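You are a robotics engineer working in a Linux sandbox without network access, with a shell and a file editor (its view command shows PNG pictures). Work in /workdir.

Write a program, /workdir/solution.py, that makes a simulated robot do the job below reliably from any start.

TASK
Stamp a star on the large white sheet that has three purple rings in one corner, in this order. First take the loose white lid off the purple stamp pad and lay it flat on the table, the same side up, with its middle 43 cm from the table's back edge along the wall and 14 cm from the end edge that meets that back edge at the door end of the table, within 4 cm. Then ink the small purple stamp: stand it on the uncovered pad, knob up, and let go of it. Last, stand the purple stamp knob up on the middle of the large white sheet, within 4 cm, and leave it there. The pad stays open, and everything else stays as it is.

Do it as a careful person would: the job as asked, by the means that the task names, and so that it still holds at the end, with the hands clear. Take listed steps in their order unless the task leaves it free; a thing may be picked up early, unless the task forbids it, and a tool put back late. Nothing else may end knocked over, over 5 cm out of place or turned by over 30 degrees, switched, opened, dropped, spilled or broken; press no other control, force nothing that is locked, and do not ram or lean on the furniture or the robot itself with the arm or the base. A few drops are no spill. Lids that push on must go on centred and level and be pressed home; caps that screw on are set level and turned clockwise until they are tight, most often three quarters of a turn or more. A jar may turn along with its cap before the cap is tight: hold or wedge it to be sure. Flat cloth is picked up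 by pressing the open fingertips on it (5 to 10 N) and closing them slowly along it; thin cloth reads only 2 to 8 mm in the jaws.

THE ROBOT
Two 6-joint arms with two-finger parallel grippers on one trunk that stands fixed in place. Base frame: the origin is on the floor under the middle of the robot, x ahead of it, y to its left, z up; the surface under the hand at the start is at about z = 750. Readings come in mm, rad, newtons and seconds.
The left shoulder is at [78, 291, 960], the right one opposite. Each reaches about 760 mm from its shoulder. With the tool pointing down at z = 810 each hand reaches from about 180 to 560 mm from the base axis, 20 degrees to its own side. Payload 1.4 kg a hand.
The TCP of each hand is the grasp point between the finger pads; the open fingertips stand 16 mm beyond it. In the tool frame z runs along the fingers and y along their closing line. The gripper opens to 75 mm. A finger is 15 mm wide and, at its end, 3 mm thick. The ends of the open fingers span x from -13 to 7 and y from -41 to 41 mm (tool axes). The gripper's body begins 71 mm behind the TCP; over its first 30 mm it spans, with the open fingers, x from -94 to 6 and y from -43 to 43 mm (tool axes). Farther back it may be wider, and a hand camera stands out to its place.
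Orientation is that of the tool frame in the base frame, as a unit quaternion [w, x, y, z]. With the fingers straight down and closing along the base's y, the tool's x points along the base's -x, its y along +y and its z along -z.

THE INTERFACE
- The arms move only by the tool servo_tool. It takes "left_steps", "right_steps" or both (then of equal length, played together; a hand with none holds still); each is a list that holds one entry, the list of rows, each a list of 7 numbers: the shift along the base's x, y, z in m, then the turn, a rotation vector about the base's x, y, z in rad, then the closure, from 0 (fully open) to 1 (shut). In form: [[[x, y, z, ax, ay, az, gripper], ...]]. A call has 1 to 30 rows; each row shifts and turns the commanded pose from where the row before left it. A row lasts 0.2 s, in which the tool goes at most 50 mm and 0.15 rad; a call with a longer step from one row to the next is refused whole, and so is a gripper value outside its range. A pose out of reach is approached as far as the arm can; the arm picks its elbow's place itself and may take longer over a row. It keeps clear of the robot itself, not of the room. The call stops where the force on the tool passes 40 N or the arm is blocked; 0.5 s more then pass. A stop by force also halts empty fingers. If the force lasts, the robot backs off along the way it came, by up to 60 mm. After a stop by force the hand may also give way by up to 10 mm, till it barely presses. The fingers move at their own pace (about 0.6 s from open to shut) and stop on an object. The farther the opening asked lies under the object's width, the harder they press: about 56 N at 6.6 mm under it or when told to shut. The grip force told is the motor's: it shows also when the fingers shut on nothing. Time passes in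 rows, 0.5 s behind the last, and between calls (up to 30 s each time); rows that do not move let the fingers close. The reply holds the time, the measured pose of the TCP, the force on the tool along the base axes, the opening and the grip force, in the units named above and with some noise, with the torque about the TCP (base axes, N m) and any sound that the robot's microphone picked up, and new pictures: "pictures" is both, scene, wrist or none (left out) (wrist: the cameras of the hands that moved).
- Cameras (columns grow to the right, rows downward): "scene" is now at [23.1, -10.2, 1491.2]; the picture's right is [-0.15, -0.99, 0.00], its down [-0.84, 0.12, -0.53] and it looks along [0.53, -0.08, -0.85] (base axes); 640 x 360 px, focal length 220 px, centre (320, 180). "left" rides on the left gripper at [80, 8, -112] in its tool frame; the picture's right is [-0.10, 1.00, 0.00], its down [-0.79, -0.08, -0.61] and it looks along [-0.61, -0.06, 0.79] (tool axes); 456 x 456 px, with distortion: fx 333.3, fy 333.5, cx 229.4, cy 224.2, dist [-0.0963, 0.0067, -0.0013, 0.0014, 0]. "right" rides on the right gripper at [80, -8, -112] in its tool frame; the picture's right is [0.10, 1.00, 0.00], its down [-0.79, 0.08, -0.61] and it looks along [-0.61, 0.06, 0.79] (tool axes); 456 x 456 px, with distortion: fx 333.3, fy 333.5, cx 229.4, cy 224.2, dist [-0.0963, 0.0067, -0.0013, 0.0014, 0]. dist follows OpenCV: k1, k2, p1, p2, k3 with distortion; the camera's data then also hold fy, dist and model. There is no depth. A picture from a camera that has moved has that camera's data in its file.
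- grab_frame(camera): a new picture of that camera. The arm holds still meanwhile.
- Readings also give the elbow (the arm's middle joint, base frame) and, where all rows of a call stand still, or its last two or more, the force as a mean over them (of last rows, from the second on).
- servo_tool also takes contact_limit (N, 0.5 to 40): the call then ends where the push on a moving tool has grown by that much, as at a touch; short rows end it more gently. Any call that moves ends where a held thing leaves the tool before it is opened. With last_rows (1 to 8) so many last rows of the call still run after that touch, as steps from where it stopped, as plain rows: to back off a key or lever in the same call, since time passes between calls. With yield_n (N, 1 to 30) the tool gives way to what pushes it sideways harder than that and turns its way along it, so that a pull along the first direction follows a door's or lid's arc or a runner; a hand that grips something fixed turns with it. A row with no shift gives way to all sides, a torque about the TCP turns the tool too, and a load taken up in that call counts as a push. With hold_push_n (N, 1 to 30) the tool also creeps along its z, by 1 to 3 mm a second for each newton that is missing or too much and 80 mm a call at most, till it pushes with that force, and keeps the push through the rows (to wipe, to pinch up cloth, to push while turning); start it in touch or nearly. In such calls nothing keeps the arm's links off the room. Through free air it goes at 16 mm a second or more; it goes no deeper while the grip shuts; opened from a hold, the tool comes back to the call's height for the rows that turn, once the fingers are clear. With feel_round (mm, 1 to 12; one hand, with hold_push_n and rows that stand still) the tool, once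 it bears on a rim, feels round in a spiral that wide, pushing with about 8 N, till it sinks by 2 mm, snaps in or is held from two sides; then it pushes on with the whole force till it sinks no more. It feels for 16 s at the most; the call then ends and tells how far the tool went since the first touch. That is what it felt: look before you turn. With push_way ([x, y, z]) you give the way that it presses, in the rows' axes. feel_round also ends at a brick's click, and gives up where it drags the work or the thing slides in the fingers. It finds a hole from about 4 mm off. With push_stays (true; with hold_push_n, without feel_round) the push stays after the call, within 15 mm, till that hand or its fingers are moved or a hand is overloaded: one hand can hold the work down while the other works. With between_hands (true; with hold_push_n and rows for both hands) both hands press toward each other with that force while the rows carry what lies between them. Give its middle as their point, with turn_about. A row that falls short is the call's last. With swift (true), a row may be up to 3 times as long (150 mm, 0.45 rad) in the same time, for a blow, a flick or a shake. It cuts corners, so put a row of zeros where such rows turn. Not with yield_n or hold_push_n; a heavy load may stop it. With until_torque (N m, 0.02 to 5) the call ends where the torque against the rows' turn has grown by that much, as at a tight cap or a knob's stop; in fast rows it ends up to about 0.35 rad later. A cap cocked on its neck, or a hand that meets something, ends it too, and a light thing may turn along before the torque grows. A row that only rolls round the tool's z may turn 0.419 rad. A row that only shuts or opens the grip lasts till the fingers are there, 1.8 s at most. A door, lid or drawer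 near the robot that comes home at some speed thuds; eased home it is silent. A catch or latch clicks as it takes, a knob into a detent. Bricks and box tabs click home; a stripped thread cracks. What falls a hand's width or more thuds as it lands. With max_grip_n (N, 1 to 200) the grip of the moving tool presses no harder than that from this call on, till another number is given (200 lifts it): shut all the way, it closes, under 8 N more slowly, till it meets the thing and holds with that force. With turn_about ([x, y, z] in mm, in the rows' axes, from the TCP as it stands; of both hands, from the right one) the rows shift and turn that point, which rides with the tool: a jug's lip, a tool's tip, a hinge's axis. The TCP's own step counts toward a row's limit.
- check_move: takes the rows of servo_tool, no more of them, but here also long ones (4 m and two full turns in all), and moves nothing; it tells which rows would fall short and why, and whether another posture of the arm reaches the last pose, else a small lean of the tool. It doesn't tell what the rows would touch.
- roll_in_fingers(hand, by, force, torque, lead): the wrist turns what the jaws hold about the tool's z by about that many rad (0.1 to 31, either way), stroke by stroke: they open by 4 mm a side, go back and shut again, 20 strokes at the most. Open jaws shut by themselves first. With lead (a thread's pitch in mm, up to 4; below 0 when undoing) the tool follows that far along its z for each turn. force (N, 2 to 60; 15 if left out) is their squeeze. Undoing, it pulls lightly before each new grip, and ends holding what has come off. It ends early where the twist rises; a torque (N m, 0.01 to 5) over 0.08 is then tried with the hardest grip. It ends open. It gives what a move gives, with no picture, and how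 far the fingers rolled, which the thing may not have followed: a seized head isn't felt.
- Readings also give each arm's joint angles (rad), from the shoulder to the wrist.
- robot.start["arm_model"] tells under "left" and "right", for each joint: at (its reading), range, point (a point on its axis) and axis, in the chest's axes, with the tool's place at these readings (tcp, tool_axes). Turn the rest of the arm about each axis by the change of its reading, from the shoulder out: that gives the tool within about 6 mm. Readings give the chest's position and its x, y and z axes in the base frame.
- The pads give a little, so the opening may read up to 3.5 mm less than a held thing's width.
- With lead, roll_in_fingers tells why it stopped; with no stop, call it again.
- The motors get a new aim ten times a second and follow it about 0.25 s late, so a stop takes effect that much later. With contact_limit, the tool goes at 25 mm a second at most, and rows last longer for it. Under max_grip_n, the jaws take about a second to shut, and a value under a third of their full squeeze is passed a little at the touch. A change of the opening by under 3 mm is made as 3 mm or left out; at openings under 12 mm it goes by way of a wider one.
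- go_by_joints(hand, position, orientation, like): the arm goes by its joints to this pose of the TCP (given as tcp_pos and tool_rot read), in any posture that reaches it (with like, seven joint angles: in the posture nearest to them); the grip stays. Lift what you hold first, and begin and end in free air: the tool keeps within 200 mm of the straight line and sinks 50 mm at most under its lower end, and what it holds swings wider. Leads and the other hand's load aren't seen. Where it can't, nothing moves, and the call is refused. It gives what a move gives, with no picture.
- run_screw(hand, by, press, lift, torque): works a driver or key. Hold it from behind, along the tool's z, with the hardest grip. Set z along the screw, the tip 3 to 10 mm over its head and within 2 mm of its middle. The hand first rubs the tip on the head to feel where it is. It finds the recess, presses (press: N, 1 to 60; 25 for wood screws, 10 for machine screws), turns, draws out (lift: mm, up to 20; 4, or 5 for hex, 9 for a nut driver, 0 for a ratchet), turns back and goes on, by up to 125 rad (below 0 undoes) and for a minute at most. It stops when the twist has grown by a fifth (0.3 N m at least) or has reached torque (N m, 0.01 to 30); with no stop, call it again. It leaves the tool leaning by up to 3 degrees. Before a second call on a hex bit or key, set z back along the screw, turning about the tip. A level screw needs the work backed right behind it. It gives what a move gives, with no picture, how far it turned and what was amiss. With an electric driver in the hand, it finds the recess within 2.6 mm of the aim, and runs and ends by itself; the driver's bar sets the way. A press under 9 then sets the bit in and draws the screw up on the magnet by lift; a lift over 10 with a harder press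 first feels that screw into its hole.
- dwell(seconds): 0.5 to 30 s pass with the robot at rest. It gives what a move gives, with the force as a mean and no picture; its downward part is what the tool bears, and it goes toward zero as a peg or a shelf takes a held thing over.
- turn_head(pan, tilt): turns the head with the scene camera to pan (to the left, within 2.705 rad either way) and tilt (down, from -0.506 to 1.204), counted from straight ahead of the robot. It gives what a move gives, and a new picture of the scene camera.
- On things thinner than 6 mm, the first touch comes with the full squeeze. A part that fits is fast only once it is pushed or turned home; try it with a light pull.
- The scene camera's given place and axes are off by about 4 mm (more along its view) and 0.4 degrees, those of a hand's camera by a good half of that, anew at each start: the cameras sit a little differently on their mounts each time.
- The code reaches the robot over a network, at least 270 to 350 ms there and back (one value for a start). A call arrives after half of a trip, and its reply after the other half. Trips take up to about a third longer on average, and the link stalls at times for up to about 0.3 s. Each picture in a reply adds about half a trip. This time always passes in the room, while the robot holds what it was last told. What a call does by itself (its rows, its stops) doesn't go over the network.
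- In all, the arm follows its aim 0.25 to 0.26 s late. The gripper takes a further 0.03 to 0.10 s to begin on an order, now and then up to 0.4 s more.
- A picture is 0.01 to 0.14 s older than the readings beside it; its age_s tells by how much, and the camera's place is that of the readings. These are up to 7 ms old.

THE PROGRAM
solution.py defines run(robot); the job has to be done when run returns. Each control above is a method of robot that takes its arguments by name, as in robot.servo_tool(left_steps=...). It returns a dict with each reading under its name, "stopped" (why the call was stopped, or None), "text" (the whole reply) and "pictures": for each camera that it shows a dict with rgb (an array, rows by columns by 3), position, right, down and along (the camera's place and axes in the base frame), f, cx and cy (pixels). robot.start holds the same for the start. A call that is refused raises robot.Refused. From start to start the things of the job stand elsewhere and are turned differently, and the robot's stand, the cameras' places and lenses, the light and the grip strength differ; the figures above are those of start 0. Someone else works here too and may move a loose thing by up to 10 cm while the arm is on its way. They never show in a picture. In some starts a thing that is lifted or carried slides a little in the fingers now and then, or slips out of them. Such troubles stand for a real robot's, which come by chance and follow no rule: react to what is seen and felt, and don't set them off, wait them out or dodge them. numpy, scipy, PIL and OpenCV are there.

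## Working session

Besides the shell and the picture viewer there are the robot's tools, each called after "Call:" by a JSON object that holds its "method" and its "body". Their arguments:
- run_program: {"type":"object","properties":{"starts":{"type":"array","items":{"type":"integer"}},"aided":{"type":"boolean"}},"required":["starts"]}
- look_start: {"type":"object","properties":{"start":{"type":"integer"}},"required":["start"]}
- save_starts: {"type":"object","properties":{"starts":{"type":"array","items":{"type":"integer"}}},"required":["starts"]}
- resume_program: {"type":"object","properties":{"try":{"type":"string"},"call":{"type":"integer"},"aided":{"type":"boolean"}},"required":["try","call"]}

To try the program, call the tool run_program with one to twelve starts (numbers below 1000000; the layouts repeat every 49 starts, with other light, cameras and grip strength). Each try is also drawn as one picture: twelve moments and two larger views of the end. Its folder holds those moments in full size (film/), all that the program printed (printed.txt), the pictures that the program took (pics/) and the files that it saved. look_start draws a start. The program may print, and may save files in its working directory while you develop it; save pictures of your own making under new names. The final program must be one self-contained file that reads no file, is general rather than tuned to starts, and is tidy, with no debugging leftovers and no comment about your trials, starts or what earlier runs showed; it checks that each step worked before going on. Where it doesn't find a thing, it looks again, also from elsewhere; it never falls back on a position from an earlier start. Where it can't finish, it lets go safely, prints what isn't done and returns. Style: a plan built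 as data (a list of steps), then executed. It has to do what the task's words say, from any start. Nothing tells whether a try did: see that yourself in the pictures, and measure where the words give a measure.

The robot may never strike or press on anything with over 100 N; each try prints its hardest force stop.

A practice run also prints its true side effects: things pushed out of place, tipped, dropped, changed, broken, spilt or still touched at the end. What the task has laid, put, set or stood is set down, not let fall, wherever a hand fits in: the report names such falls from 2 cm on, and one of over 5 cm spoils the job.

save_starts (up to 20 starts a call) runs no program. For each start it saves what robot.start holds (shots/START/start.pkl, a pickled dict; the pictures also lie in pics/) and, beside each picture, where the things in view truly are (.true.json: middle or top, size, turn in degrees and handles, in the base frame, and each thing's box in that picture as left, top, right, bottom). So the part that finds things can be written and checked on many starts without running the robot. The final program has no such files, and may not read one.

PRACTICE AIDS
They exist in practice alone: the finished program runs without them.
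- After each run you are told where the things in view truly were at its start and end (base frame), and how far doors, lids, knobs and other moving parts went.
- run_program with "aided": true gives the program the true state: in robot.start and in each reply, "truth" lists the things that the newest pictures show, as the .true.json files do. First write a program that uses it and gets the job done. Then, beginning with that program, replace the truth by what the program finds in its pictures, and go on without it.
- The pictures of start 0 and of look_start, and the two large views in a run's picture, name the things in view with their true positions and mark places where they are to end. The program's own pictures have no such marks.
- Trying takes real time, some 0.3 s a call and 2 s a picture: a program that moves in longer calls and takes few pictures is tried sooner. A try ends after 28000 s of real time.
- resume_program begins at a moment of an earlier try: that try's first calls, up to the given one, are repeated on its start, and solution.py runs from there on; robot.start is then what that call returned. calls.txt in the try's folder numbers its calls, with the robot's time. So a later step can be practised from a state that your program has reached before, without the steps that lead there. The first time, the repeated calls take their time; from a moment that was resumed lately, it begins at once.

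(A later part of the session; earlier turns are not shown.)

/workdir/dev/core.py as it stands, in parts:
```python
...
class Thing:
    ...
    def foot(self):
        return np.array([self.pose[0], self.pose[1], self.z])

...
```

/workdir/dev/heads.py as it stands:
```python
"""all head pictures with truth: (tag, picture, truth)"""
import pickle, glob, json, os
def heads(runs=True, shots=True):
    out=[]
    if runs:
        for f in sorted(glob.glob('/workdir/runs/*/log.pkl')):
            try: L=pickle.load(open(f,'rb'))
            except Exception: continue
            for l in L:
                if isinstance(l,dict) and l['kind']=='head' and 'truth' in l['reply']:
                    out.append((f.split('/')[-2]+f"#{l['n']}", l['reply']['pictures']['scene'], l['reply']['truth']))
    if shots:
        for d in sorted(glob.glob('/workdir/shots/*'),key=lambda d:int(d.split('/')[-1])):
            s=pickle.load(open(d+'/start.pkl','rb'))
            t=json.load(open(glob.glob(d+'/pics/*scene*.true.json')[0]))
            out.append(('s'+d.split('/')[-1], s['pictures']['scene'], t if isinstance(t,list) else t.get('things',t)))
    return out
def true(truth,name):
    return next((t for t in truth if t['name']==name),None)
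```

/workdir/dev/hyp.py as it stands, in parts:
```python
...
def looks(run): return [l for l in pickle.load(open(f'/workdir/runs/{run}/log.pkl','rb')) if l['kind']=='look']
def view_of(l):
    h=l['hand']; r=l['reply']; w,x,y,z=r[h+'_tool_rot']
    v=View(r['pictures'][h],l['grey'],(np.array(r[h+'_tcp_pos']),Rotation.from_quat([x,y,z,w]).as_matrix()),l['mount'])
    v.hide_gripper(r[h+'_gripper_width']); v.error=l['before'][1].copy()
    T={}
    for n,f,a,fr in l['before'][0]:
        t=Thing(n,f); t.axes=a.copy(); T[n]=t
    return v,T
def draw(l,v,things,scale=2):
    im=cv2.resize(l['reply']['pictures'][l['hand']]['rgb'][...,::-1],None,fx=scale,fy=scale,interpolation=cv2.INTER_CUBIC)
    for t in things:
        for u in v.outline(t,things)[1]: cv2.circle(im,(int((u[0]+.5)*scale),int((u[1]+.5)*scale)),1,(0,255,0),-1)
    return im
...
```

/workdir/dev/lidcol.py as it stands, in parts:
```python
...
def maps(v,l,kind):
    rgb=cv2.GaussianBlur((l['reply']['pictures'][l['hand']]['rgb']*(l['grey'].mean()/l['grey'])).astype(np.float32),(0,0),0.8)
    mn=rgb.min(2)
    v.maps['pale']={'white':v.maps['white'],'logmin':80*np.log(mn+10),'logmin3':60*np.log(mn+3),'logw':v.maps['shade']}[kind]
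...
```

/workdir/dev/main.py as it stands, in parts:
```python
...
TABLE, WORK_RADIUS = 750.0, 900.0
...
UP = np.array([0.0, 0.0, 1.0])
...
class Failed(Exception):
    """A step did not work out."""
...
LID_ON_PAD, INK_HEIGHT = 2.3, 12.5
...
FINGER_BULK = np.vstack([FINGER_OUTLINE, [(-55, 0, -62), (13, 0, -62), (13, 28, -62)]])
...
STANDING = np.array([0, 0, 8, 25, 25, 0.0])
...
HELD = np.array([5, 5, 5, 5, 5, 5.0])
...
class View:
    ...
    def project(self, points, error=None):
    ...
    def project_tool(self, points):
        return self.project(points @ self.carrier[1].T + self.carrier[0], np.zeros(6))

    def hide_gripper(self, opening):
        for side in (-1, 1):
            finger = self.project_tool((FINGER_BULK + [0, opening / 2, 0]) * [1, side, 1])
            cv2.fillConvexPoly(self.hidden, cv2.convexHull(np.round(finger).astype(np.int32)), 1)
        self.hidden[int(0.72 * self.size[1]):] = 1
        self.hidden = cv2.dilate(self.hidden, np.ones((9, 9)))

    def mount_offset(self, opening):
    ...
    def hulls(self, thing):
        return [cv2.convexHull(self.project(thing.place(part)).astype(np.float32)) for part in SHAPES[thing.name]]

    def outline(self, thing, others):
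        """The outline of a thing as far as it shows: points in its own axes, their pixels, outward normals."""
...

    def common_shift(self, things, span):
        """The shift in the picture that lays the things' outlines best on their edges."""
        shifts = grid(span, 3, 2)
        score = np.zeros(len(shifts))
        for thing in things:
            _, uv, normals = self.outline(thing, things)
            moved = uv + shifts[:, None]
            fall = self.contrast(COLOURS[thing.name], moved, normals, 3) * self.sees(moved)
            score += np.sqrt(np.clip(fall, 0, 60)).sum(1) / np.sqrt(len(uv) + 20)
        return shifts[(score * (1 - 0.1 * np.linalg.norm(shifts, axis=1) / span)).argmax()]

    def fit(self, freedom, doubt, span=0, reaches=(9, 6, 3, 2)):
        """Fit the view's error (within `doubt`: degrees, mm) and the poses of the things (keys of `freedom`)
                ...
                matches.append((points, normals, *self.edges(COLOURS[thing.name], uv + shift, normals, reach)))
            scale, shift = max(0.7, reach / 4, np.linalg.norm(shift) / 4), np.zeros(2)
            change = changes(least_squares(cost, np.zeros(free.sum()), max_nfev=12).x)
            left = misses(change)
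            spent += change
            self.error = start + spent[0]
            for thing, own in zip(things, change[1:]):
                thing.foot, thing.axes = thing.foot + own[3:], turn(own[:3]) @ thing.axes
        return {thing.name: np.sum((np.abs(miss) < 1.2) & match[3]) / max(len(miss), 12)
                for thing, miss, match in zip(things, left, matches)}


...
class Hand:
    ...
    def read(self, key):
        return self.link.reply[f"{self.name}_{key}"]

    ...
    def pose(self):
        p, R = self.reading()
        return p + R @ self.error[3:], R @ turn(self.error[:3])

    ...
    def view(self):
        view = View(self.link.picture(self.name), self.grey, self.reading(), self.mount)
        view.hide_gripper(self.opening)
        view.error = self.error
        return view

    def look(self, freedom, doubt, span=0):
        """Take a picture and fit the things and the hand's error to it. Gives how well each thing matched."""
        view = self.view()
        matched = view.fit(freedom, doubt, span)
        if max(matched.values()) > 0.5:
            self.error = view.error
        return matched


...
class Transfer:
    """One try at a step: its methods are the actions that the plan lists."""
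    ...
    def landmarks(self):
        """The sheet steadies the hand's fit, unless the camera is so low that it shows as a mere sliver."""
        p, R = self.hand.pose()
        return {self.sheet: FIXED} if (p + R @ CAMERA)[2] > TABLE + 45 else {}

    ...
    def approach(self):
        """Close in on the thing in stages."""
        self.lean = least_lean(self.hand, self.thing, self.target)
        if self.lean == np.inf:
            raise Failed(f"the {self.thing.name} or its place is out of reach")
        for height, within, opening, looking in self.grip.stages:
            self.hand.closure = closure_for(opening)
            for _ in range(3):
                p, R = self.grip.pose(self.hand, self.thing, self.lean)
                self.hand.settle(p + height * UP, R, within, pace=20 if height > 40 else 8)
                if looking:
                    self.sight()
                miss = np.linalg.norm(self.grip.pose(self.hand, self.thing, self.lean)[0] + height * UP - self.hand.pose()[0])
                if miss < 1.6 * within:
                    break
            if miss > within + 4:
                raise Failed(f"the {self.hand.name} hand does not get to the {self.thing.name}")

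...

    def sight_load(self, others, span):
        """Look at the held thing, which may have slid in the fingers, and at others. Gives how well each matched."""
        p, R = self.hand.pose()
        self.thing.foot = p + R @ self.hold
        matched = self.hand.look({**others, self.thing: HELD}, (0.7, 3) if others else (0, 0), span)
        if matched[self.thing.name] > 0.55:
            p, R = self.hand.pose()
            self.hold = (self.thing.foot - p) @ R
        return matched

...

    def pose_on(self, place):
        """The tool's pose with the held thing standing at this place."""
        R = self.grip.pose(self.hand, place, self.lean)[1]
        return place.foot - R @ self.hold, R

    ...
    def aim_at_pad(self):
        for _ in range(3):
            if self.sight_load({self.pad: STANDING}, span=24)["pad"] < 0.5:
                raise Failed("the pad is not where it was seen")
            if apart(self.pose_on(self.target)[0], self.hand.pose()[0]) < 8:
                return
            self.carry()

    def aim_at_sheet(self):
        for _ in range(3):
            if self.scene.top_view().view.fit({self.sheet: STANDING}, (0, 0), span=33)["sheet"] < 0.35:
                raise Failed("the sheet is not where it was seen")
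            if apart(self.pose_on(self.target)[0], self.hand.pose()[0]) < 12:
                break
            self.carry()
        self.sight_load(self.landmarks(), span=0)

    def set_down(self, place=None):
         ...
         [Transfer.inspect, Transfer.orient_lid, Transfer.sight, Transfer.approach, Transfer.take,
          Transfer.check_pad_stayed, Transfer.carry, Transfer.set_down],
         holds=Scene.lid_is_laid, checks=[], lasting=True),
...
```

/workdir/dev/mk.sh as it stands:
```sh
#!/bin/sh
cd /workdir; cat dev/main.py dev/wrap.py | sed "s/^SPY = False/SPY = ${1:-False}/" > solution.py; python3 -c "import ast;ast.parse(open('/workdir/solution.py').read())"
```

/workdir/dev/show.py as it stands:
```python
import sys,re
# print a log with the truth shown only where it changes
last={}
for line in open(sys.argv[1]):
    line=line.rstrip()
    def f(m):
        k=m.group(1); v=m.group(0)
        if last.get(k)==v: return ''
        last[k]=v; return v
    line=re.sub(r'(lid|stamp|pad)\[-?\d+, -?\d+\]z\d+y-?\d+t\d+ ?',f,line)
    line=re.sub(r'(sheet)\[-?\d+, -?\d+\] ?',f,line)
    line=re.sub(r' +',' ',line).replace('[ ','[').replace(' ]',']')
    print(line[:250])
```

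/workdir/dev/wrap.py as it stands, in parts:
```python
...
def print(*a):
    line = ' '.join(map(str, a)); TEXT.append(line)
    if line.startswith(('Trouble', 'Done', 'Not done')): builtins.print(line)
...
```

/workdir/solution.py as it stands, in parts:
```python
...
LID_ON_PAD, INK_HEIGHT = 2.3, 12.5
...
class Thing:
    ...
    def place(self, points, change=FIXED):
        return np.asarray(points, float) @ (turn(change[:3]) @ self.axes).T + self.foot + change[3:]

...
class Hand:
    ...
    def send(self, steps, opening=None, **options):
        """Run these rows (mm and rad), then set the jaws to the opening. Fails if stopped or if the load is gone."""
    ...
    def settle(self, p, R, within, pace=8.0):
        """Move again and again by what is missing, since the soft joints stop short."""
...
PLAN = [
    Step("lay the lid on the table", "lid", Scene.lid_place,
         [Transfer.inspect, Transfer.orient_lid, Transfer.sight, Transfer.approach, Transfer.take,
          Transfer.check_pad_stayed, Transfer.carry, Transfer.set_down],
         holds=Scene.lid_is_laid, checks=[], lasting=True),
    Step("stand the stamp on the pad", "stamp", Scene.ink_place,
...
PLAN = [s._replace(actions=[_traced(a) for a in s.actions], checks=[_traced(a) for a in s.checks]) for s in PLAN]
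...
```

```bash
cd /workdir; for r in 33 28; do python3 dev/show.py runs/017_start$r/log.txt | grep -B14 "^Trouble" | cut -c1-165 | tail -15; echo; done;  python3 dev/show.py runs/017_start26/log.txt | grep -B3 "^Trouble" | cut -c1-150; for r in 25 28 30 32; do python3 dev/show.py runs/017_start$r/log.txt | grep -B7 "^Trouble.*stamp is not" | grep -o "stamp\[[-0-9]*, .*\|q[0-9.]* " | tr '\n' ' '; echo; done
```

```text
== carry left 42
 #49 t114.3 l d[-1.1 72.9 -1.6] at[586.8 -2. 826.5] F[7.1 -4.6 -1.3] w11.7 g22.5 el1.32 cam843 stamp[591, 4]z778y139t0 
 #50 t117.4 l d[-0.4 71.3 -0.1] at[586.9 67.8 826.5] F[6.9 -3.8 -2.2] w11.7 g21.9 el1.53 cam843 stamp[591, 72]z778y145t0 
== aim_at_pad left 42
LOOK #51 l err[-0.6 5.4 -3. 12.4 12.2 10.6] tcp[591.8 79.5 810.5] pad[604.6 79.7 750.]y-17.5t0q0.40 stamp[596.1 77.1 779.2]y-4.6t1q0.69 | 
 #52 t121.4 l d[-1.9 -72.5 -11.2] at[588. -1.9 830.9] F[-6.9 4.6 0.5] w11.7 g21.5 el1.32 cam846 stamp[595, 7]z783y140t1 
 #53 t124.5 l d[-0.5 -70.8 -11.6] at[590.1 -72.6 820.2] F[-8.8 6.5 0.9] w11.7 g22.1 el0.96 cam837 stamp[597, -61]z773y134t0 
 #54 t126.9 l d[-1.2 0.3 -15.8] at[589.1 -73. 809.1] F[0.9 0.2 1.8] w11.7 g22.4 el0.98 cam826 stamp[595, -62]z762y134t0 
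 stand at read z 797.3
 #55 t128.8 l d[-0.1 0.1 -3.5] at[588.4 -72.7 804.5] F[2.3 -1.6 1.5] w11.7 g21.8 el0.99 cam821 stamp[594, -62]z757y134t0 
 #56 t130.6 l d[1.3 -0.9 -0.8] at[589.4 -73.5 801.3] F[2.2 -1.3 0.8] w11.7 g22.1 el0.99 cam817 stamp[596, -63]z754y134t0 
 #57 t133.4 l d[0. 0. -5.] at[588.5 -73. 795.1] F[-5.8 4.5 1.9] w37.8 g0.2 el0.99 cam812 stamp[595, -63]z750y134t0 
 #58 t135.9 l d[2.3 -1.7 32.] at[588.1 -73.1 807.2] F[1.5 -0.7 -2.3] w37.8 g0.0 el0.97 cam825 
 #59 t138.7 l d[-22. 15. 64.9] at[570.3 -61.7 878.3] F[6.9 -4.9 -1.] w37.8 g0.2 el1.07 cam895 
Trouble at 'stand the stamp on the pad': the pad is not where it was seen

== sight left None
LOOK #75 l err[-0.4 2.9 2.2 1.9 8.8 8.6] tcp[515.2 77.2 879.1] sh1.00 stamp[595. 86.5 762.5]y-0.8t0q0.92 pad[605.2 85.5 750.]y-18.4t0q0.97 | 
 #76 t177.1 l d[-272.1 449.6 127.4] at[239.9 516.9 1014.9] F[-2.6 -4.1 -3.4] w74.9 g0.1 el1.50 cam1122 
SURVEY #77 sheet[683.2 -153.2 750.]y44.4t0 lid[367.9 168.5 750.]y-40.8t0 pad[604.9 86. 750.]y-17.2t0 stamp[591.5 86.3 762.5]y0.0t0 goal [365.5 159.9 750.] | 
== inspect right None
 #78 t185.3 r d[290.1 493.5 -125.] at[520.1 -30.5 878.9] F[-6.5 -3.9 -0.4] w51.8 g0.0 el1.40 cam924 
LOOK #79 r err[0.4 1.8 -0.2 1.6 -7.6 5.] tcp[525.3 -36.2 873.9] sh1.00 | 
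LOOK #80 r err[0.4 1.8 -0.2 1.7 -7.7 5.2] tcp[525.3 -36.4 873.7] sh1.00 | 
== sight right None
LOOK #81 r err[0.5 2.1 -0.1 0.7 -6.7 4.2] tcp[525. -35.4 875.1] sh1.00 stamp[595.3 88.5 762.5]y-0.7t0q0.75 pad[604.9 87.9 750.]y-18.7t0q1.00 | 
== approach right None
 #82 t191.2 r d[65.5 121.7 -36.7] at[590.8 92.3 847.1] F[-2.4 -2. 0.9] w51.8 g0.1 el0.86 cam859 
 #83 t193.2 r d[-4.8 -3. 2.7] at[582.6 87.1 834.] F[0.5 -0.1 -1.] w51.8 g0.0 el0.90 cam851 
LOOK #84 r err[1.4 2.9 -0.6 6.2 -5.9 4.6] tcp[585.4 81.9 826.3] sh0.85 stamp[591.2 90.2 762.5]y-1.3t0q0.83 pad[600.8 89.5 750.]y-18.7t0q0.99 | 
Trouble at 'stand the stamp on the sheet': the right hand does not get to the stamp

 #23 t48.4 l d[-57.4 26. -1.5] at[502.2 123.4 792.1] F[5.2 -2.7 -1.9] w64.0 g13.8 el1.63 cam858 lid[542, 103]z774y-23t0 
 #24 t50.9 l d[-57.2 24. -0.4] at[458.8 139.9 792.7] F[-4.7 1.1 -0.4] w49.8 g0.1 el1.89 cam858 lid[530, 111]z750y-26t8 sheet[681, -154] stopped in row
 #25 t53.2 l d[0. 0. 0.] at[458.8 139.7 792.8] F[-1.4 0.4 0.1] w74.8 g0.0 el1.89 cam858 sheet[681, -154]
Trouble at 'lay the lid on the table': the lid slipped out of the fingers
--
== carry left 28
 #43 t92.2 l d[-57. 26.3 -1.3] at[441.6 150.1 787.7] F[3.4 -1.9 -1.7] w39.2 g0.1 el2.00 cam853 lid[488, 124]z750y-29t0 sheet[681, -154] stopped in row
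 #44 t94.6 l d[0. 0. 0.] at[441.7 150.1 787.8] F[0.1 -0.4 -0.3] w74.8 g0.0 el2.00 cam853 sheet[681, -154]
Trouble at 'lay the lid on the table': the lid slipped out of the fingers
q0.73  q0.45  q0.56  
q1.00  stamp[476, 47]z750y-158t0  q0.00  q0.00  
q0.94  stamp[610, -17]z750y-158t0  q0.00  q0.09  
q0.98  stamp[633, -5]z750y-74t0  q0.00  q0.00  
```

```bash
cd /workdir/dev; python3 show.py ../runs/017_start25/log.txt | grep -B9 "^Trouble" | cut -c1-165; grep -h "LOOK.*stamp" ../runs/017_start25/log.txt | sed 's/|.*//; s/err.*\] *sh/sh/; s/\[[^]]*\]//g' | head -12
```

```text
== sight left None
LOOK #37 l err[0.5 -0.7 1.8 -0.1 -3.9 -0.7] tcp[511.3 -22.1 870.6] sh1.00 stamp[571.5 -65.9 750.]y2.4t0q0.94 | 
== approach left None
 #38 t92.1 l d[58.2 -42.3 -43.8] at[571.2 -62.3 827.8] F[-9.8 7. 0.5] w53.6 g0.1 el0.93 cam859 
LOOK #39 l err[0.5 -0.7 2. 1.1 -4. -0.9] tcp[567.8 -64.8 827.8] sh1.00 stamp[572.1 -66.3 750.]y4.6t0q0.73 | 
 #40 t95.8 l d[0.8 2.8 -29.3] at[574.7 -63.5 804.5] F[0.3 -0.8 2.1] w53.6 g0.0 el0.94 cam834 
 #41 t97.8 l d[-0.9 0.9 7.2] at[571.1 -60.5 796.4] F[5.8 -3.8 -0.9] w53.6 g0.2 el0.97 cam828 
LOOK #42 l err[0.7 -0.6 2.2 1.7 -5.3 -0.9] tcp[566.6 -63.8 796.1] sh1.00 stamp[572.8 -66.6 750.]y-0.1t0q0.45 | 
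LOOK #43 l err[0.7 -0.6 2.2 1.7 -5.3 -0.9] tcp[566.6 -63.8 796.1] stamp[572.8 -66.7 750.]y-0.1t0q0.56 | 
Trouble at 'stand the stamp on the pad': the stamp is not where it was seen
LOOK #6 l sh0.98 
LOOK #7 l sh0.98 
LOOK #9 l sh0.98 lidy-18.7t0q0.98 
LOOK #11 l sh1.00 lidy-18.5t0q0.97 
LOOK #14 l sh1.00 lidy-18.4t0q0.98 
LOOK #16 l sh1.00 lidy-18.4t0q0.96 
LOOK #20 l sh1.00 pady-18.8t0q0.92 lidy-19.2t0q0.89 
LOOK #35 l sh0.98 
LOOK #36 l sh0.98 
LOOK #37 l sh1.00 stampy2.4t0q0.94 
LOOK #39 l sh1.00 stampy4.6t0q0.73 
LOOK #42 l sh1.00 stampy-0.1t0q0.45 
```

```bash
cd /workdir/dev; cat > /tmp/v2.py <<'E'
import sys; sys.path.insert(0,'/workdir/dev')
from hyp import *
ims=[]
for a in sys.argv[1:]:
    run,n=a.split('#'); l=next(l for l in looks(run) if l['n']==int(n))
    v,T=view_of(l); b=l['before']; fr={n:f for n,_,_,f in b[0]}
    u0=np.vstack([v.outline(t,T.values())[1] for t in T.values()])
    m=v.fit({T[n]:fr[n] for n in T},b[2],b[3]); print(a,m)
    im=draw(l,v,T.values(),1.5); im=np.clip(im*1.5,0,255).astype(np.uint8)
    for u in u0: cv2.circle(im,(int((u[0]+.5)*1.5),int((u[1]+.5)*1.5)),1,(0,0,255),-1)
    li=cv2.resize(np.clip(v.maps['purple']*4+60 if 'pad' in T else v.maps['lilac']*2.5,0,255).astype(np.uint8),None,fx=1.5,fy=1.5)
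    ims.append(np.vstack([im[120:480],cv2.cvtColor(li[120:480],cv2.COLOR_GRAY2BGR)]))
cv2.imwrite('/tmp/h.png',np.hstack(ims))
E
python3 /tmp/v2.py 017_start25#42 017_start33#51
```

```text
017_start25#42 {'sheet': np.float64(1.0), 'stamp': np.float64(0.4492753623188406)}
017_start33#51 {'pad': np.float64(0.3963963963963964), 'stamp': np.float64(0.6875)}
```

View /tmp/h.png

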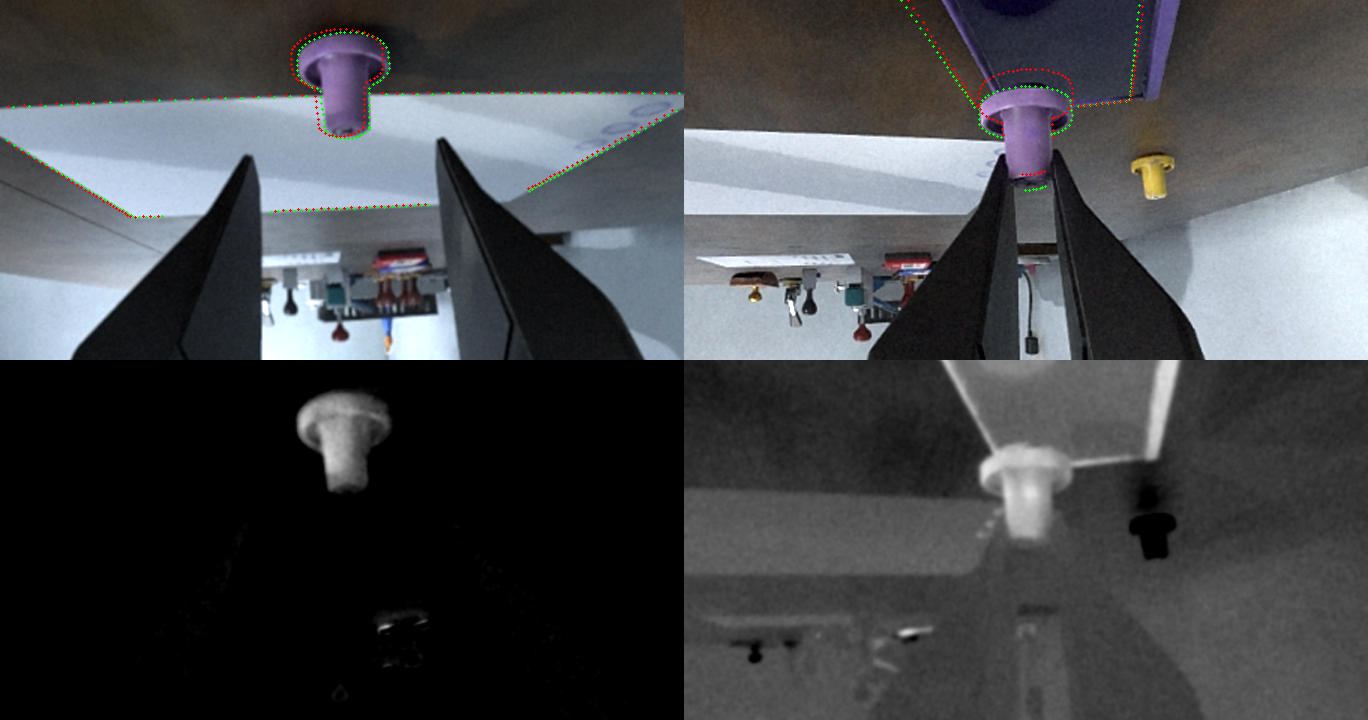

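```bash
cd /workdir; python3 - <<'E'
s=open('dev/main.py').read()
def rep(a,b,n=1):
    global s
    assert s.count(a)==n,(a,s.count(a))
    s=s.replace(a,b)
rep("if miss < 1.6 * within:","if miss < 1.5 * within:")
rep('''    def hide_gripper(self, opening):
        for side in (-1, 1):
            finger = self.project_tool((FINGER_BULK + [0, opening / 2, 0]) * [1, side, 1])
            cv2.fillConvexPoly(self.hidden, cv2.convexHull(np.round(finger).astype(np.int32)), 1)
        self.hidden[int(0.72 * self.size[1]):] = 1
        self.hidden = cv2.dilate(self.hidden, np.ones((9, 9)))
''','''    def hide(self, uv):
        """Leave out the part of the picture that these pixels span, with a margin."""
        hull = cv2.convexHull(np.round(uv).astype(np.int32))
        cv2.fillConvexPoly(self.hidden, hull, 1)
        cv2.polylines(self.hidden, [hull], True, 1, thickness=9)

    def hide_gripper(self, opening):
        for side in (-1, 1):
            self.hide(self.project_tool((FINGER_BULK + [0, opening / 2, 0]) * [1, side, 1]))
        self.hidden[int(0.71 * self.size[1]):] = 1
''')
rep('''        return {thing.name: np.sum((np.abs(miss) < 1.2) & match[3]) / max(len(miss), 12)
''','''        return {thing.name: np.sum((np.abs(miss) < self.tolerance(thing)) & match[3]) / max(len(miss), 12)
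''')
rep('''    def common_shift(self''','''    def tolerance(self, thing):
        """By how many pixels an edge may miss the thing's outline."""
        return max(1.2, 0.7 * self.focal[0] / np.linalg.norm(thing.foot - self.origin))

    def common_shift(self''')
rep('''        view = self.view()
        matched = view.fit''','''        view = self.view()
        if self.load and self.load not in freedom:
            for hull in view.hulls(self.load):
                view.hide(hull)
        matched = view.fit''')
a=s.index('    def sight_load('); b=s.index('    def pose_on(')
s=s[:a]+'''    def sight_load(self):
        """Look at the held thing, which may have slid in the fingers."""
        p, R = self.hand.pose()
        self.thing.foot = p + R @ self.hold
        if self.hand.look({self.thing: HELD}, (0, 0), 12)[self.thing.name] > 0.6:
            self.hold = (self.thing.foot - p) @ R

    def check_pad_stayed(self):
        if self.freedom is STANDING and self.origin.foot[2] > TABLE:
            self.pad.foot, self.pad.axes = self.origin.foot - LID_ON_PAD * UP, self.origin.axes
            if self.hand.look({**self.landmarks(), self.pad: STANDING}, (0.7, 3), 12)["pad"] < 0.4:
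                raise Failed("the pad did not stay on the table")

'''+s[b:]
rep('''            if self.sight_load({self.pad: STANDING}, span=24)["pad"] < 0.5:
''','''            self.sight_load()
            if self.hand.look({self.pad: STANDING}, (0.7, 3), 60)["pad"] < 0.55:
''')
rep('''        self.sight_load(self.landmarks(), span=0)
''','''        self.sight_load()
        if self.landmarks():
            self.hand.look(self.landmarks(), (0.7, 3))
''')
rep("Transfer.check_pad_stayed, Transfer.carry","Transfer.sight_load, Transfer.check_pad_stayed, Transfer.carry")
open('dev/main.py','w').write(s)
E
cd dev; cat > held.py <<'E'
from hyp import *
import glob
cv2.setNumThreads(1)
def job(run):
    out=[]
    for l in looks(run):
        b=l['before']; fr={n:f for n,_,_,f in b[0]}
        held=[n for n in fr if np.array_equal(fr[n],HELD)]
        if not held: continue
        h=held[0]
        v,T=view_of(l); m0=v.fit({T[n]:fr[n] for n in T},b[2],b[3]); p,R=v.carrier
        rel0=T[h].foot-(p+R@v.error[3:]); e0=v.error.copy(); pad0=T['pad'].foot-T[h].foot if 'pad' in T else None
        v,T=view_of(l); m=v.fit({T[h]:HELD},(0,0),12); rel=T[h].foot-(p+R@v.error[3:]); tcp=p+R@v.error[3:]
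        for hull in v.hulls(T[h]): v.hide(hull)
        o={T[n]:fr[n] for n in T if n!=h}
        if o: m.update(v.fit(o,(0.7,3),12 if h=='lid' else 60 if 'pad' in T else 0))
        dp=(T['pad'].foot-(p+R@v.error[3:]+rel)-pad0) if 'pad' in T else np.zeros(3)
        out.append((run,l['n'],h,m0,m,rel-rel0,dp,(R@(v.error-e0)[3:])[2]))
    return out
if __name__=='__main__':
    from multiprocessing import Pool
    A=sum(Pool(2).map(job,[d.split('/')[-1] for d in sorted(glob.glob('/workdir/runs/01[567]*'))]),[])
    print(len(A))
    for h in ('lid','stamp'):
        B=[a for a in A if a[2]==h]
        for k in (h,'pad','sheet'): print(h,k,'old',np.sort([int(100*a[3][k]) for a in B if k in a[3]])[:6],'new',np.sort([int(100*a[4][k]) for a in B if k in a[4]])[:6])
        print(' drel rms',np.sqrt(np.mean([a[5]**2 for a in B],0)),'max',np.abs([a[5] for a in B]).max(0),' dz hand',np.abs([a[7] for a in B]).max())
    for a in A:
        if np.abs(a[5]).max()>2 or np.abs(a[6]).max()>2.5: print(a[0],a[1],a[2],{k:round(float(x),2) for k,x in a[4].items()},a[5],a[6],round(a[7],1))
E
OMP_NUM_THREADS=1 python3 held.py
```

```text
89
lid lid old [83 83 83 84 85 85] new [83 84 84 85 85 86]
lid pad old [88 89 90 91 91 91] new [87 87 90 91 91 91]
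lid sheet old [68 78 78 88 88 89] new [69 75 77 88 88 88]
 drel rms [0.7 0.2 0.3] max [2.9 0.4 1. ]  dz hand 0.12055095792111417
stamp stamp old [25 32 48 66 68 69] new [62 63 64 68 68 68]
stamp pad old [39 85 86 93 93 93] new [92 93 93 93 94 94]
stamp sheet old [ 98 100 100 100 100 100] new [100 100 100 100 100 100]
 drel rms [1.5 1.4 0.9] max [8.  6.6 4.9]  dz hand 0.9694876898614004
015_start7 51 stamp {'stamp': 0.82, 'pad': 0.94} [-6.8 -3.5  4.9] [ 6.8  3.5 -4.9] 0.0
016_start18 48 stamp {'stamp': 0.85, 'pad': 0.94} [-2.3 -6.6  2.2] [ 2.5  6.6 -2.3] 0.1
016_start23 73 stamp {'stamp': 0.63, 'pad': 0.96} [ 2.1 -6.1  1.4] [-2.1  6.  -1.5] 0.0
017_start27 47 stamp {'stamp': 0.63, 'pad': 0.96} [-8.   2.8  4. ] [ 8.  -2.8 -4. ] -0.0
017_start27 49 stamp {'stamp': 0.73, 'pad': 0.97} [-2.2  0.8  0.7] [ 2.3 -0.8 -0.7] 0.0
017_start32 20 lid {'lid': 0.88, 'sheet': 1.0, 'pad': 0.88} [ 2.9  0.4 -1. ] [-2.8 -0.4  0.8] 0.1
017_start33 51 stamp {'stamp': 0.75, 'pad': 0.96} [-0.1  0.   0. ] [ 2.1 10.   1. ] -1.0
```

```bash
cd /workdir/dev; cat > held2.py <<'E'
from hyp import *
import glob
from heads import true
cv2.setNumThreads(1)
def job(run):
    out=[]
    for l in looks(run):
        b=l['before']; fr={n:f for n,_,_,f in b[0]}
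        if not ('stamp' in fr and np.array_equal(fr['stamp'],HELD)): continue
        t=true(l['reply']['truth'],'star stamp')
        if not t: continue
        z=t['foot_top_z'][0]
        v,T=view_of(l); z0=T['stamp'].foot[2]; v.fit({T[n]:fr[n] for n in T},b[2],b[3]); z1=T['stamp'].foot[2]
        v,T=view_of(l); m=v.fit({T['stamp']:HELD},(0,0),12)['stamp']; z2=T['stamp'].foot[2]
        im=None
        if abs(z2-z1)>1.3:
            im=draw(l,v,[T['stamp']],2); c=(v.project(T['stamp'].foot+10*UP)*2).astype(int); im=im[c[1]-130:c[1]+130,c[0]-120:c[0]+120]
        out.append((run,l['n'],z0-z,z1-z,z2-z,m,im,t['tilt']))
    return out
if __name__=='__main__':
    from multiprocessing import Pool
    A=sum(Pool(2).map(job,[d.split('/')[-1] for d in sorted(glob.glob('/workdir/runs/01[567]*'))]),[])
    Z=np.array([a[2:5] for a in A]); print(len(A),'mean',Z.mean(0),'sd',Z.std(0),'max',np.abs(Z).max(0))
    for a in A:
        if a[6] is not None or abs(a[4])>2.5: print(a[0],a[1],np.array(a[2:5]),round(a[5],2),a[7])
    cv2.imwrite('/tmp/h.png',np.hstack([a[6] for a in A if a[6] is not None]))
E
OMP_NUM_THREADS=1 python3 held2.py
```

```text
63 mean [-1.4 -1.2 -1.6] sd [1.3 1.2 1.7] max [4.8 6.  5.6]
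015_start10 114 [-1.6 -1.  -3.2] 0.86 1
015_start4 47 [-1.9 -1.2 -2.9] 0.9 0
015_start7 51 [-2.5 -4.7 -0.9] 0.82 1
015_start7 90 [-3.9 -3.2 -4.2] 0.76 0
015_start8 97 [-2.2 -1.7 -3.9] 0.8 1
016_start14 116 [-2.5 -0.7 -2.1] 0.77 1
016_start16 93 [-3.4 -0.9 -2.6] 0.75 1
016_start17 51 [-1.4 -1.1 -3. ] 0.68 0
016_start17 87 [-2.6 -2.5 -4.1] 0.71 2
016_start18 48 [-1.1 -2.7 -0.8] 0.85 1
016_start18 83 [-1.  -0.9 -2.5] 0.74 1
016_start19 85 [-2.  -2.2 -4.3] 0.68 1
016_start20 85 [-1.8 -2.8 -5.6] 0.64 1
016_start22 48 [ 2.4 -1.1  2.6] 0.74 1
016_start22 79 [-3.3 -0.9 -3.8] 0.7 2
016_start23 73 [-3.  -2.3 -0.7] 0.63 0
016_start23 113 [-2.6 -0.2 -4.2] 1.0 1
017_start25 64 [-0.9 -0.9 -2.5] 0.81 1
017_start26 119 [-3.9 -1.6 -3.8] 0.73 1
017_start27 47 [-0.8 -4.3 -1. ] 0.63 1
017_start27 49 [-4.8 -6.  -5.3] 0.73 1
017_start27 107 [-2.1 -1.1 -2.9] 0.98 2
017_start28 106 [-0.7 -1.6 -2.7] 0.68 1
017_start29 93 [-1.5 -0.8 -2.3] 0.72 1
017_start30 96 [-1.  -0.5 -2.5] 0.81 2
017_start31 80 [-1.9  0.2 -2.5] 0.86 2
017_start32 60 [-0.4 -0.9  0.8] 0.84 1
017_start32 98 [-2.9  1.3 -1.9] 0.85 2
017_start33 77 [ 1.8 -0.2  1.3] 0.81 1
017_start33 114 [-1.  -0.5 -2.3] 0.86 1
```

View /tmp/h.png

```text
read_image /tmp/h.png failed: ret.returncode=1, ret.stderr=b'convert: the picture is 6480x260 pixels; each side may be at most 4096\n'
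```

```bash
cd /workdir; sh dev/mk.sh True; cp dev/main.py dev/main_v4.py
```

```text
(no output)
```

Call:
{"method": "run_program", "body": {"starts": [35,36,37,38,39,23,25,33], "aided": true}}

```text
start 35: the program ran to its end; ended at 231 s after 102 calls; force stops 0; side effects: none; picture: runs/018_start35/film.png
truly, at the start (base frame, mm): stamp pad lid middle [602.0, 84.0, 758.0], turned -19.0 degrees; door end table area top [357.0, 166.0, 750.0], turned -45.0 degrees; star stamp middle [635.0, -18.0, 763.0], turned 129.0 degrees; stamp pad middle [603.0, 85.0, 757.0], turned -19.0 degrees; stamped sheet middle [681.0, -154.0, 750.0], its own corners [[501.0, -184.0, 750.0], [649.0, -333.0, 750.0], [860.0, -124.0, 750.0], [712.0, 25.0, 750.0]], 100% lying open
truly, at the end (base frame, mm): stamp pad lid middle [352.0, 150.0, 756.0], turned -46.0 degrees; door end table area top [357.0, 166.0, 750.0], turned -45.0 degrees; star stamp middle [676.0, -156.0, 764.0], turned 116.0 degrees; stamp pad middle [603.0, 85.0, 757.0], turned -18.0 degrees; stamped sheet middle [681.0, -154.0, 750.0], its own corners [[501.0, -184.0, 750.0], [649.0, -333.0, 750.0], [860.0, -124.0, 750.0], [712.0, 25.0, 750.0]], 100% lying open
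Done.

start 36: the program ran to its end; ended at 253 s after 110 calls; force stops 0; side effects: none; picture: runs/018_start36/film.png
truly, at the start (base frame, mm): stamp pad lid middle [602.0, 84.0, 758.0], turned -19.0 degrees; door end table area top [357.0, 166.0, 750.0], turned -45.0 degrees; star stamp middle [582.0, -62.0, 763.0], turned -104.0 degrees; stamp pad middle [603.0, 85.0, 757.0], turned -19.0 degrees; stamped sheet middle [681.0, -154.0, 750.0], its own corners [[501.0, -184.0, 750.0], [649.0, -333.0, 750.0], [860.0, -124.0, 750.0], [712.0, 25.0, 750.0]], 100% lying open
truly, at the end (base frame, mm): stamp pad lid middle [355.0, 161.0, 756.0], turned -43.0 degrees; door end table area top [357.0, 166.0, 750.0], turned -45.0 degrees; star stamp middle [677.0, -149.0, 764.0], turned -116.0 degrees; stamp pad middle [601.0, 85.0, 757.0], turned -17.0 degrees; stamped sheet middle [681.0, -154.0, 750.0], its own corners [[501.0, -184.0, 750.0], [649.0, -333.0, 750.0], [860.0, -124.0, 750.0], [712.0, 25.0, 750.0]], 100% lying open
Done.

start 37: the program ran to its end; ended at 215 s after 98 calls; force stops 0; side effects: none; picture: runs/018_start37/film.png
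truly, at the start (base frame, mm): stamp pad lid middle [602.0, 84.0, 758.0], turned -19.0 degrees; door end table area top [357.0, 166.0, 750.0], turned -45.0 degrees; star stamp middle [568.0, -5.0, 763.0], turned -118.0 degrees; stamp pad middle [603.0, 85.0, 757.0], turned -19.0 degrees; stamped sheet middle [681.0, -154.0, 750.0], its own corners [[501.0, -184.0, 750.0], [649.0, -333.0, 750.0], [860.0, -124.0, 750.0], [712.0, 25.0, 750.0]], 100% lying open
truly, at the end (base frame, mm): stamp pad lid middle [371.0, 165.0, 756.0], turned -45.0 degrees; door end table area top [357.0, 166.0, 750.0], turned -45.0 degrees; star stamp middle [672.0, -160.0, 764.0], turned -131.0 degrees; stamp pad middle [601.0, 86.0, 757.0], turned -19.0 degrees; stamped sheet middle [681.0, -154.0, 750.0], its own corners [[502.0, -184.0, 750.0], [649.0, -334.0, 750.0], [860.0, -125.0, 750.0], [713.0, 25.0, 750.0]], 100% lying open
Done.

start 38: the program ran to its end; ended at 239 s after 106 calls; force stops 0; side effects: none; picture: runs/018_start38/film.png
truly, at the start (base frame, mm): stamp pad lid middle [602.0, 84.0, 758.0], turned -19.0 degrees; door end table area top [357.0, 166.0, 750.0], turned -45.0 degrees; star stamp middle [567.0, -85.0, 763.0], turned 131.0 degrees; stamp pad middle [603.0, 85.0, 757.0], turned -19.0 degrees; stamped sheet middle [681.0, -154.0, 750.0], its own corners [[501.0, -184.0, 750.0], [649.0, -333.0, 750.0], [860.0, -124.0, 750.0], [712.0, 25.0, 750.0]], 100% lying open
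truly, at the end (base frame, mm): stamp pad lid middle [351.0, 152.0, 756.0], turned -45.0 degrees; door end table area top [357.0, 166.0, 750.0], turned -45.0 degrees; star stamp middle [680.0, -145.0, 764.0], turned 123.0 degrees; stamp pad middle [601.0, 88.0, 757.0], turned -19.0 degrees; stamped sheet middle [681.0, -154.0, 750.0], its own corners [[501.0, -184.0, 750.0], [649.0, -333.0, 750.0], [860.0, -124.0, 750.0], [712.0, 25.0, 750.0]], 100% lying open
Done.

start 39: the program ran to its end; ended at 241 s after 106 calls; force stops 0; side effects: none; picture: runs/018_start39/film.png
truly, at the start (base frame, mm): stamp pad lid middle [602.0, 84.0, 758.0], turned -19.0 degrees; door end table area top [357.0, 166.0, 750.0], turned -45.0 degrees; star stamp middle [589.0, -16.0, 763.0], turned -144.0 degrees; stamp pad middle [603.0, 85.0, 757.0], turned -19.0 degrees; stamped sheet middle [681.0, -154.0, 750.0], its own corners [[501.0, -184.0, 750.0], [649.0, -333.0, 750.0], [860.0, -124.0, 750.0], [712.0, 25.0, 750.0]], 100% lying open
truly, at the end (base frame, mm): stamp pad lid middle [363.0, 154.0, 756.0], turned -44.0 degrees; door end table area top [357.0, 166.0, 750.0], turned -45.0 degrees; star stamp middle [673.0, -158.0, 764.0], turned -155.0 degrees; stamp pad middle [601.0, 85.0, 757.0], turned -17.0 degrees; stamped sheet middle [681.0, -154.0, 750.0], its own corners [[501.0, -184.0, 750.0], [649.0, -333.0, 750.0], [860.0, -124.0, 750.0], [712.0, 25.0, 750.0]], 100% lying open
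Done.

start 23: the program ran to its end; ended at 241 s after 106 calls; force stops 0; side effects: none; picture: runs/018_start23/film.png
truly, at the start (base frame, mm): stamp pad lid middle [638.0, 48.0, 758.0], turned -19.0 degrees; door end table area top [392.0, 131.0, 750.0], turned -45.0 degrees; star stamp middle [586.0, -91.0, 763.0], turned -160.0 degrees; stamp pad middle [638.0, 50.0, 757.0], turned -19.0 degrees; stamped sheet middle [716.0, -190.0, 750.0], its own corners [[537.0, -219.0, 750.0], [684.0, -369.0, 750.0], [895.0, -160.0, 750.0], [748.0, -11.0, 750.0]], 100% lying open
truly, at the end (base frame, mm): stamp pad lid middle [389.0, 131.0, 756.0], turned -45.0 degrees; door end table area top [392.0, 131.0, 750.0], turned -45.0 degrees; star stamp middle [712.0, -189.0, 764.0], turned -171.0 degrees; stamp pad middle [636.0, 50.0, 757.0], turned -18.0 degrees; stamped sheet middle [716.0, -190.0, 750.0], its own corners [[537.0, -220.0, 750.0], [684.0, -369.0, 750.0], [895.0, -160.0, 750.0], [748.0, -11.0, 750.0]], 100% lying open
Done.

start 25: the program ran to its end; ended at 242 s after 103 calls; force stops 0; side effects: none; picture: runs/018_start25/film.png
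truly, at the start (base frame, mm): stamp pad lid middle [602.0, 84.0, 758.0], turned -19.0 degrees; door end table area top [357.0, 166.0, 750.0], turned -45.0 degrees; star stamp middle [574.0, -62.0, 763.0], turned -111.0 degrees; stamp pad middle [603.0, 85.0, 757.0], turned -19.0 degrees; stamped sheet middle [681.0, -154.0, 750.0], its own corners [[501.0, -184.0, 750.0], [649.0, -333.0, 750.0], [860.0, -124.0, 750.0], [712.0, 25.0, 750.0]], 100% lying open
truly, at the end (base frame, mm): stamp pad lid middle [360.0, 163.0, 756.0], turned -46.0 degrees; door end table area top [357.0, 166.0, 750.0], turned -45.0 degrees; star stamp middle [675.0, -155.0, 764.0], turned -122.0 degrees; stamp pad middle [599.0, 87.0, 757.0], turned -19.0 degrees; stamped sheet middle [681.0, -154.0, 750.0], its own corners [[502.0, -184.0, 750.0], [649.0, -333.0, 750.0], [860.0, -124.0, 750.0], [713.0, 25.0, 750.0]], 100% lying open
Done.

start 33: the program ran to its end; ended at 248 s after 109 calls; force stops 0; side effects: none; picture: runs/018_start33/film.png
truly, at the start (base frame, mm): stamp pad lid middle [602.0, 84.0, 758.0], turned -19.0 degrees; door end table area top [357.0, 166.0, 750.0], turned -45.0 degrees; star stamp middle [594.0, -61.0, 763.0], turned 135.0 degrees; stamp pad middle [603.0, 85.0, 757.0], turned -19.0 degrees; stamped sheet middle [681.0, -154.0, 750.0], its own corners [[501.0, -184.0, 750.0], [649.0, -333.0, 750.0], [860.0, -124.0, 750.0], [712.0, 25.0, 750.0]], 100% lying open
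truly, at the end (base frame, mm): stamp pad lid middle [356.0, 159.0, 756.0], turned -43.0 degrees; door end table area top [357.0, 166.0, 750.0], turned -45.0 degrees; star stamp middle [674.0, -159.0, 764.0], turned 123.0 degrees; stamp pad middle [600.0, 85.0, 757.0], turned -18.0 degrees; stamped sheet middle [681.0, -154.0, 750.0], its own corners [[501.0, -184.0, 750.0], [649.0, -333.0, 750.0], [860.0, -124.0, 750.0], [712.0, 25.0, 750.0]], 100% lying open
Done.
```

View /workdir/runs/018_start37/film.png

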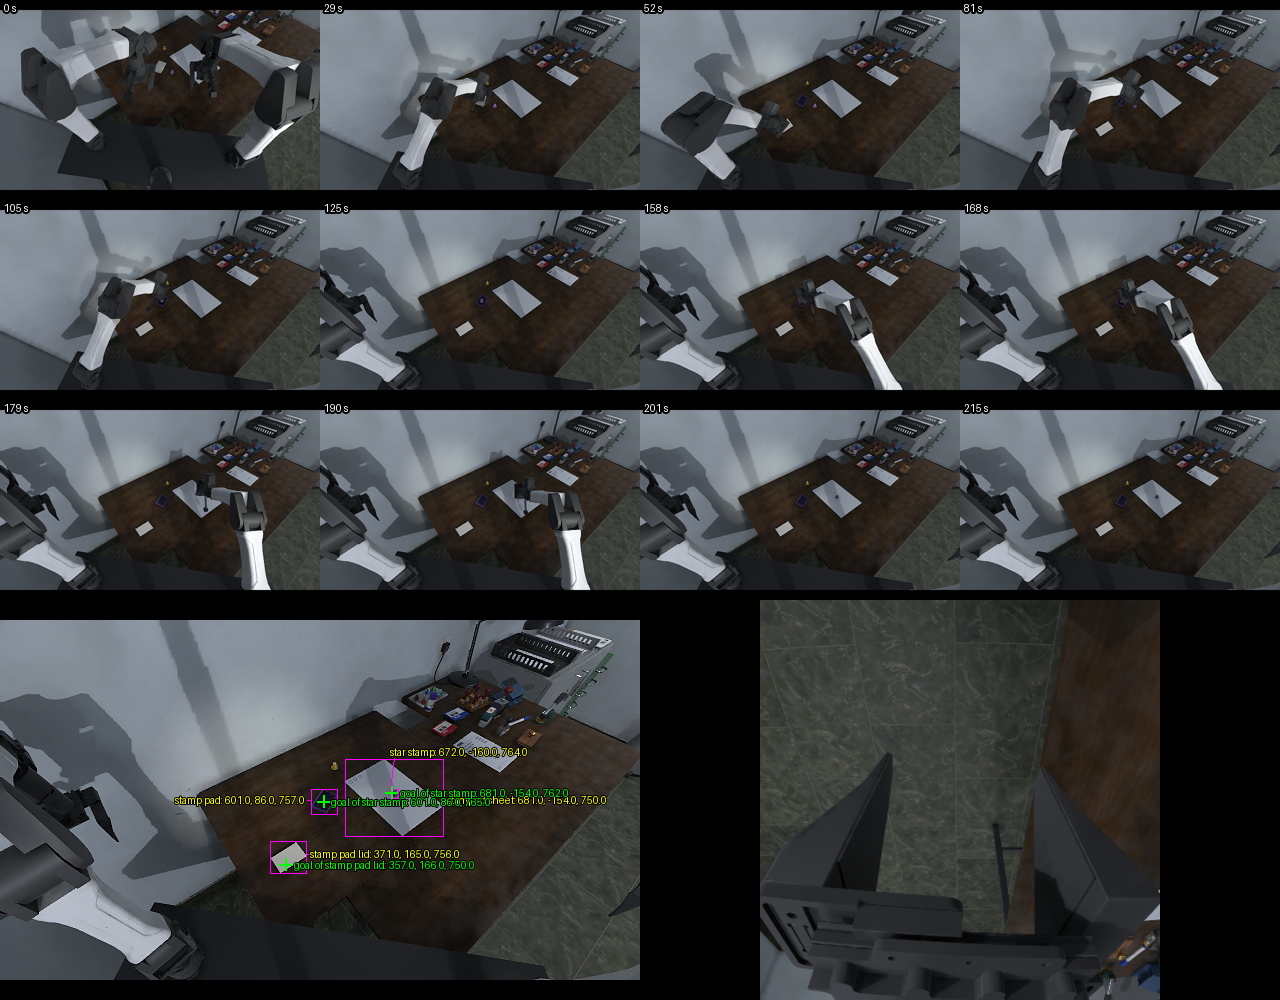

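```bash
cd /workdir; cat > dev/drop.py <<'E'

# ======== practice only: drop the stamp once at a chosen spot ========
_carry = Transfer.carry
DROPPED = []
def _dropping(t):
    if t.thing.name != 'stamp' or DROPPED: return _carry(t)
    key = int(abs(t.hand.link.robot.start['left_tcp_pos'][0]) * 10) % 1000
    DROPPED.append(1)
    off = DROP_OFFSETS[key % len(DROP_OFFSETS)]
    spot = Thing('stamp', t.pad.place([off[0], off[1], INK_HEIGHT]))
    _carry(t, spot); t.aim_spot = spot
    t.sight_load(); t.hand.look({t.pad: STANDING}, (0.7, 3), 60)
    spot = Thing('stamp', t.pad.place([off[0], off[1], INK_HEIGHT]))
    p, R = t.pose_on(spot); t.hand.settle(p + 10 * UP, R, 2.0)
    builtins.print('dropping at pad offset', off)
    t.hand.send([], 38)
DROP_OFFSETS = [(0, -32), (-10, -36), (-46, -5), (0, -39), (-20, -34)]
PLAN[1].actions[PLAN[1].actions.index(next(a for a in PLAN[1].actions if a.__closure__[0].cell_contents is _carry))] = _dropping
E
sh dev/mk.sh True; cat dev/drop.py >> solution.py; python3 -c "
import pickle
for s in range(40):
    k=int(abs(pickle.load(open(f'/workdir/shots/{s}/start.pkl','rb'))['left_tcp_pos'][0])*10)%1000%5; print(s,k,end='; ')"; python3 -c "import solution"
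```

```text
0 0; 1 2; 2 4; 3 2; 4 2; 5 2; 6 0; 7 2; 8 2; 9 3; 10 0; 11 1; 12 2; 13 2; 14 4; 15 0; 16 4; 17 0; 18 0; 19 4; 20 4; 21 4; 22 2; 23 0; 24 4; 25 2; 26 3; 27 0; 28 0; 29 0; 30 0; 31 0; 32 1; 33 4; 34 1; 35 3; 36 0; 37 3; 38 1; 39 0; 
```

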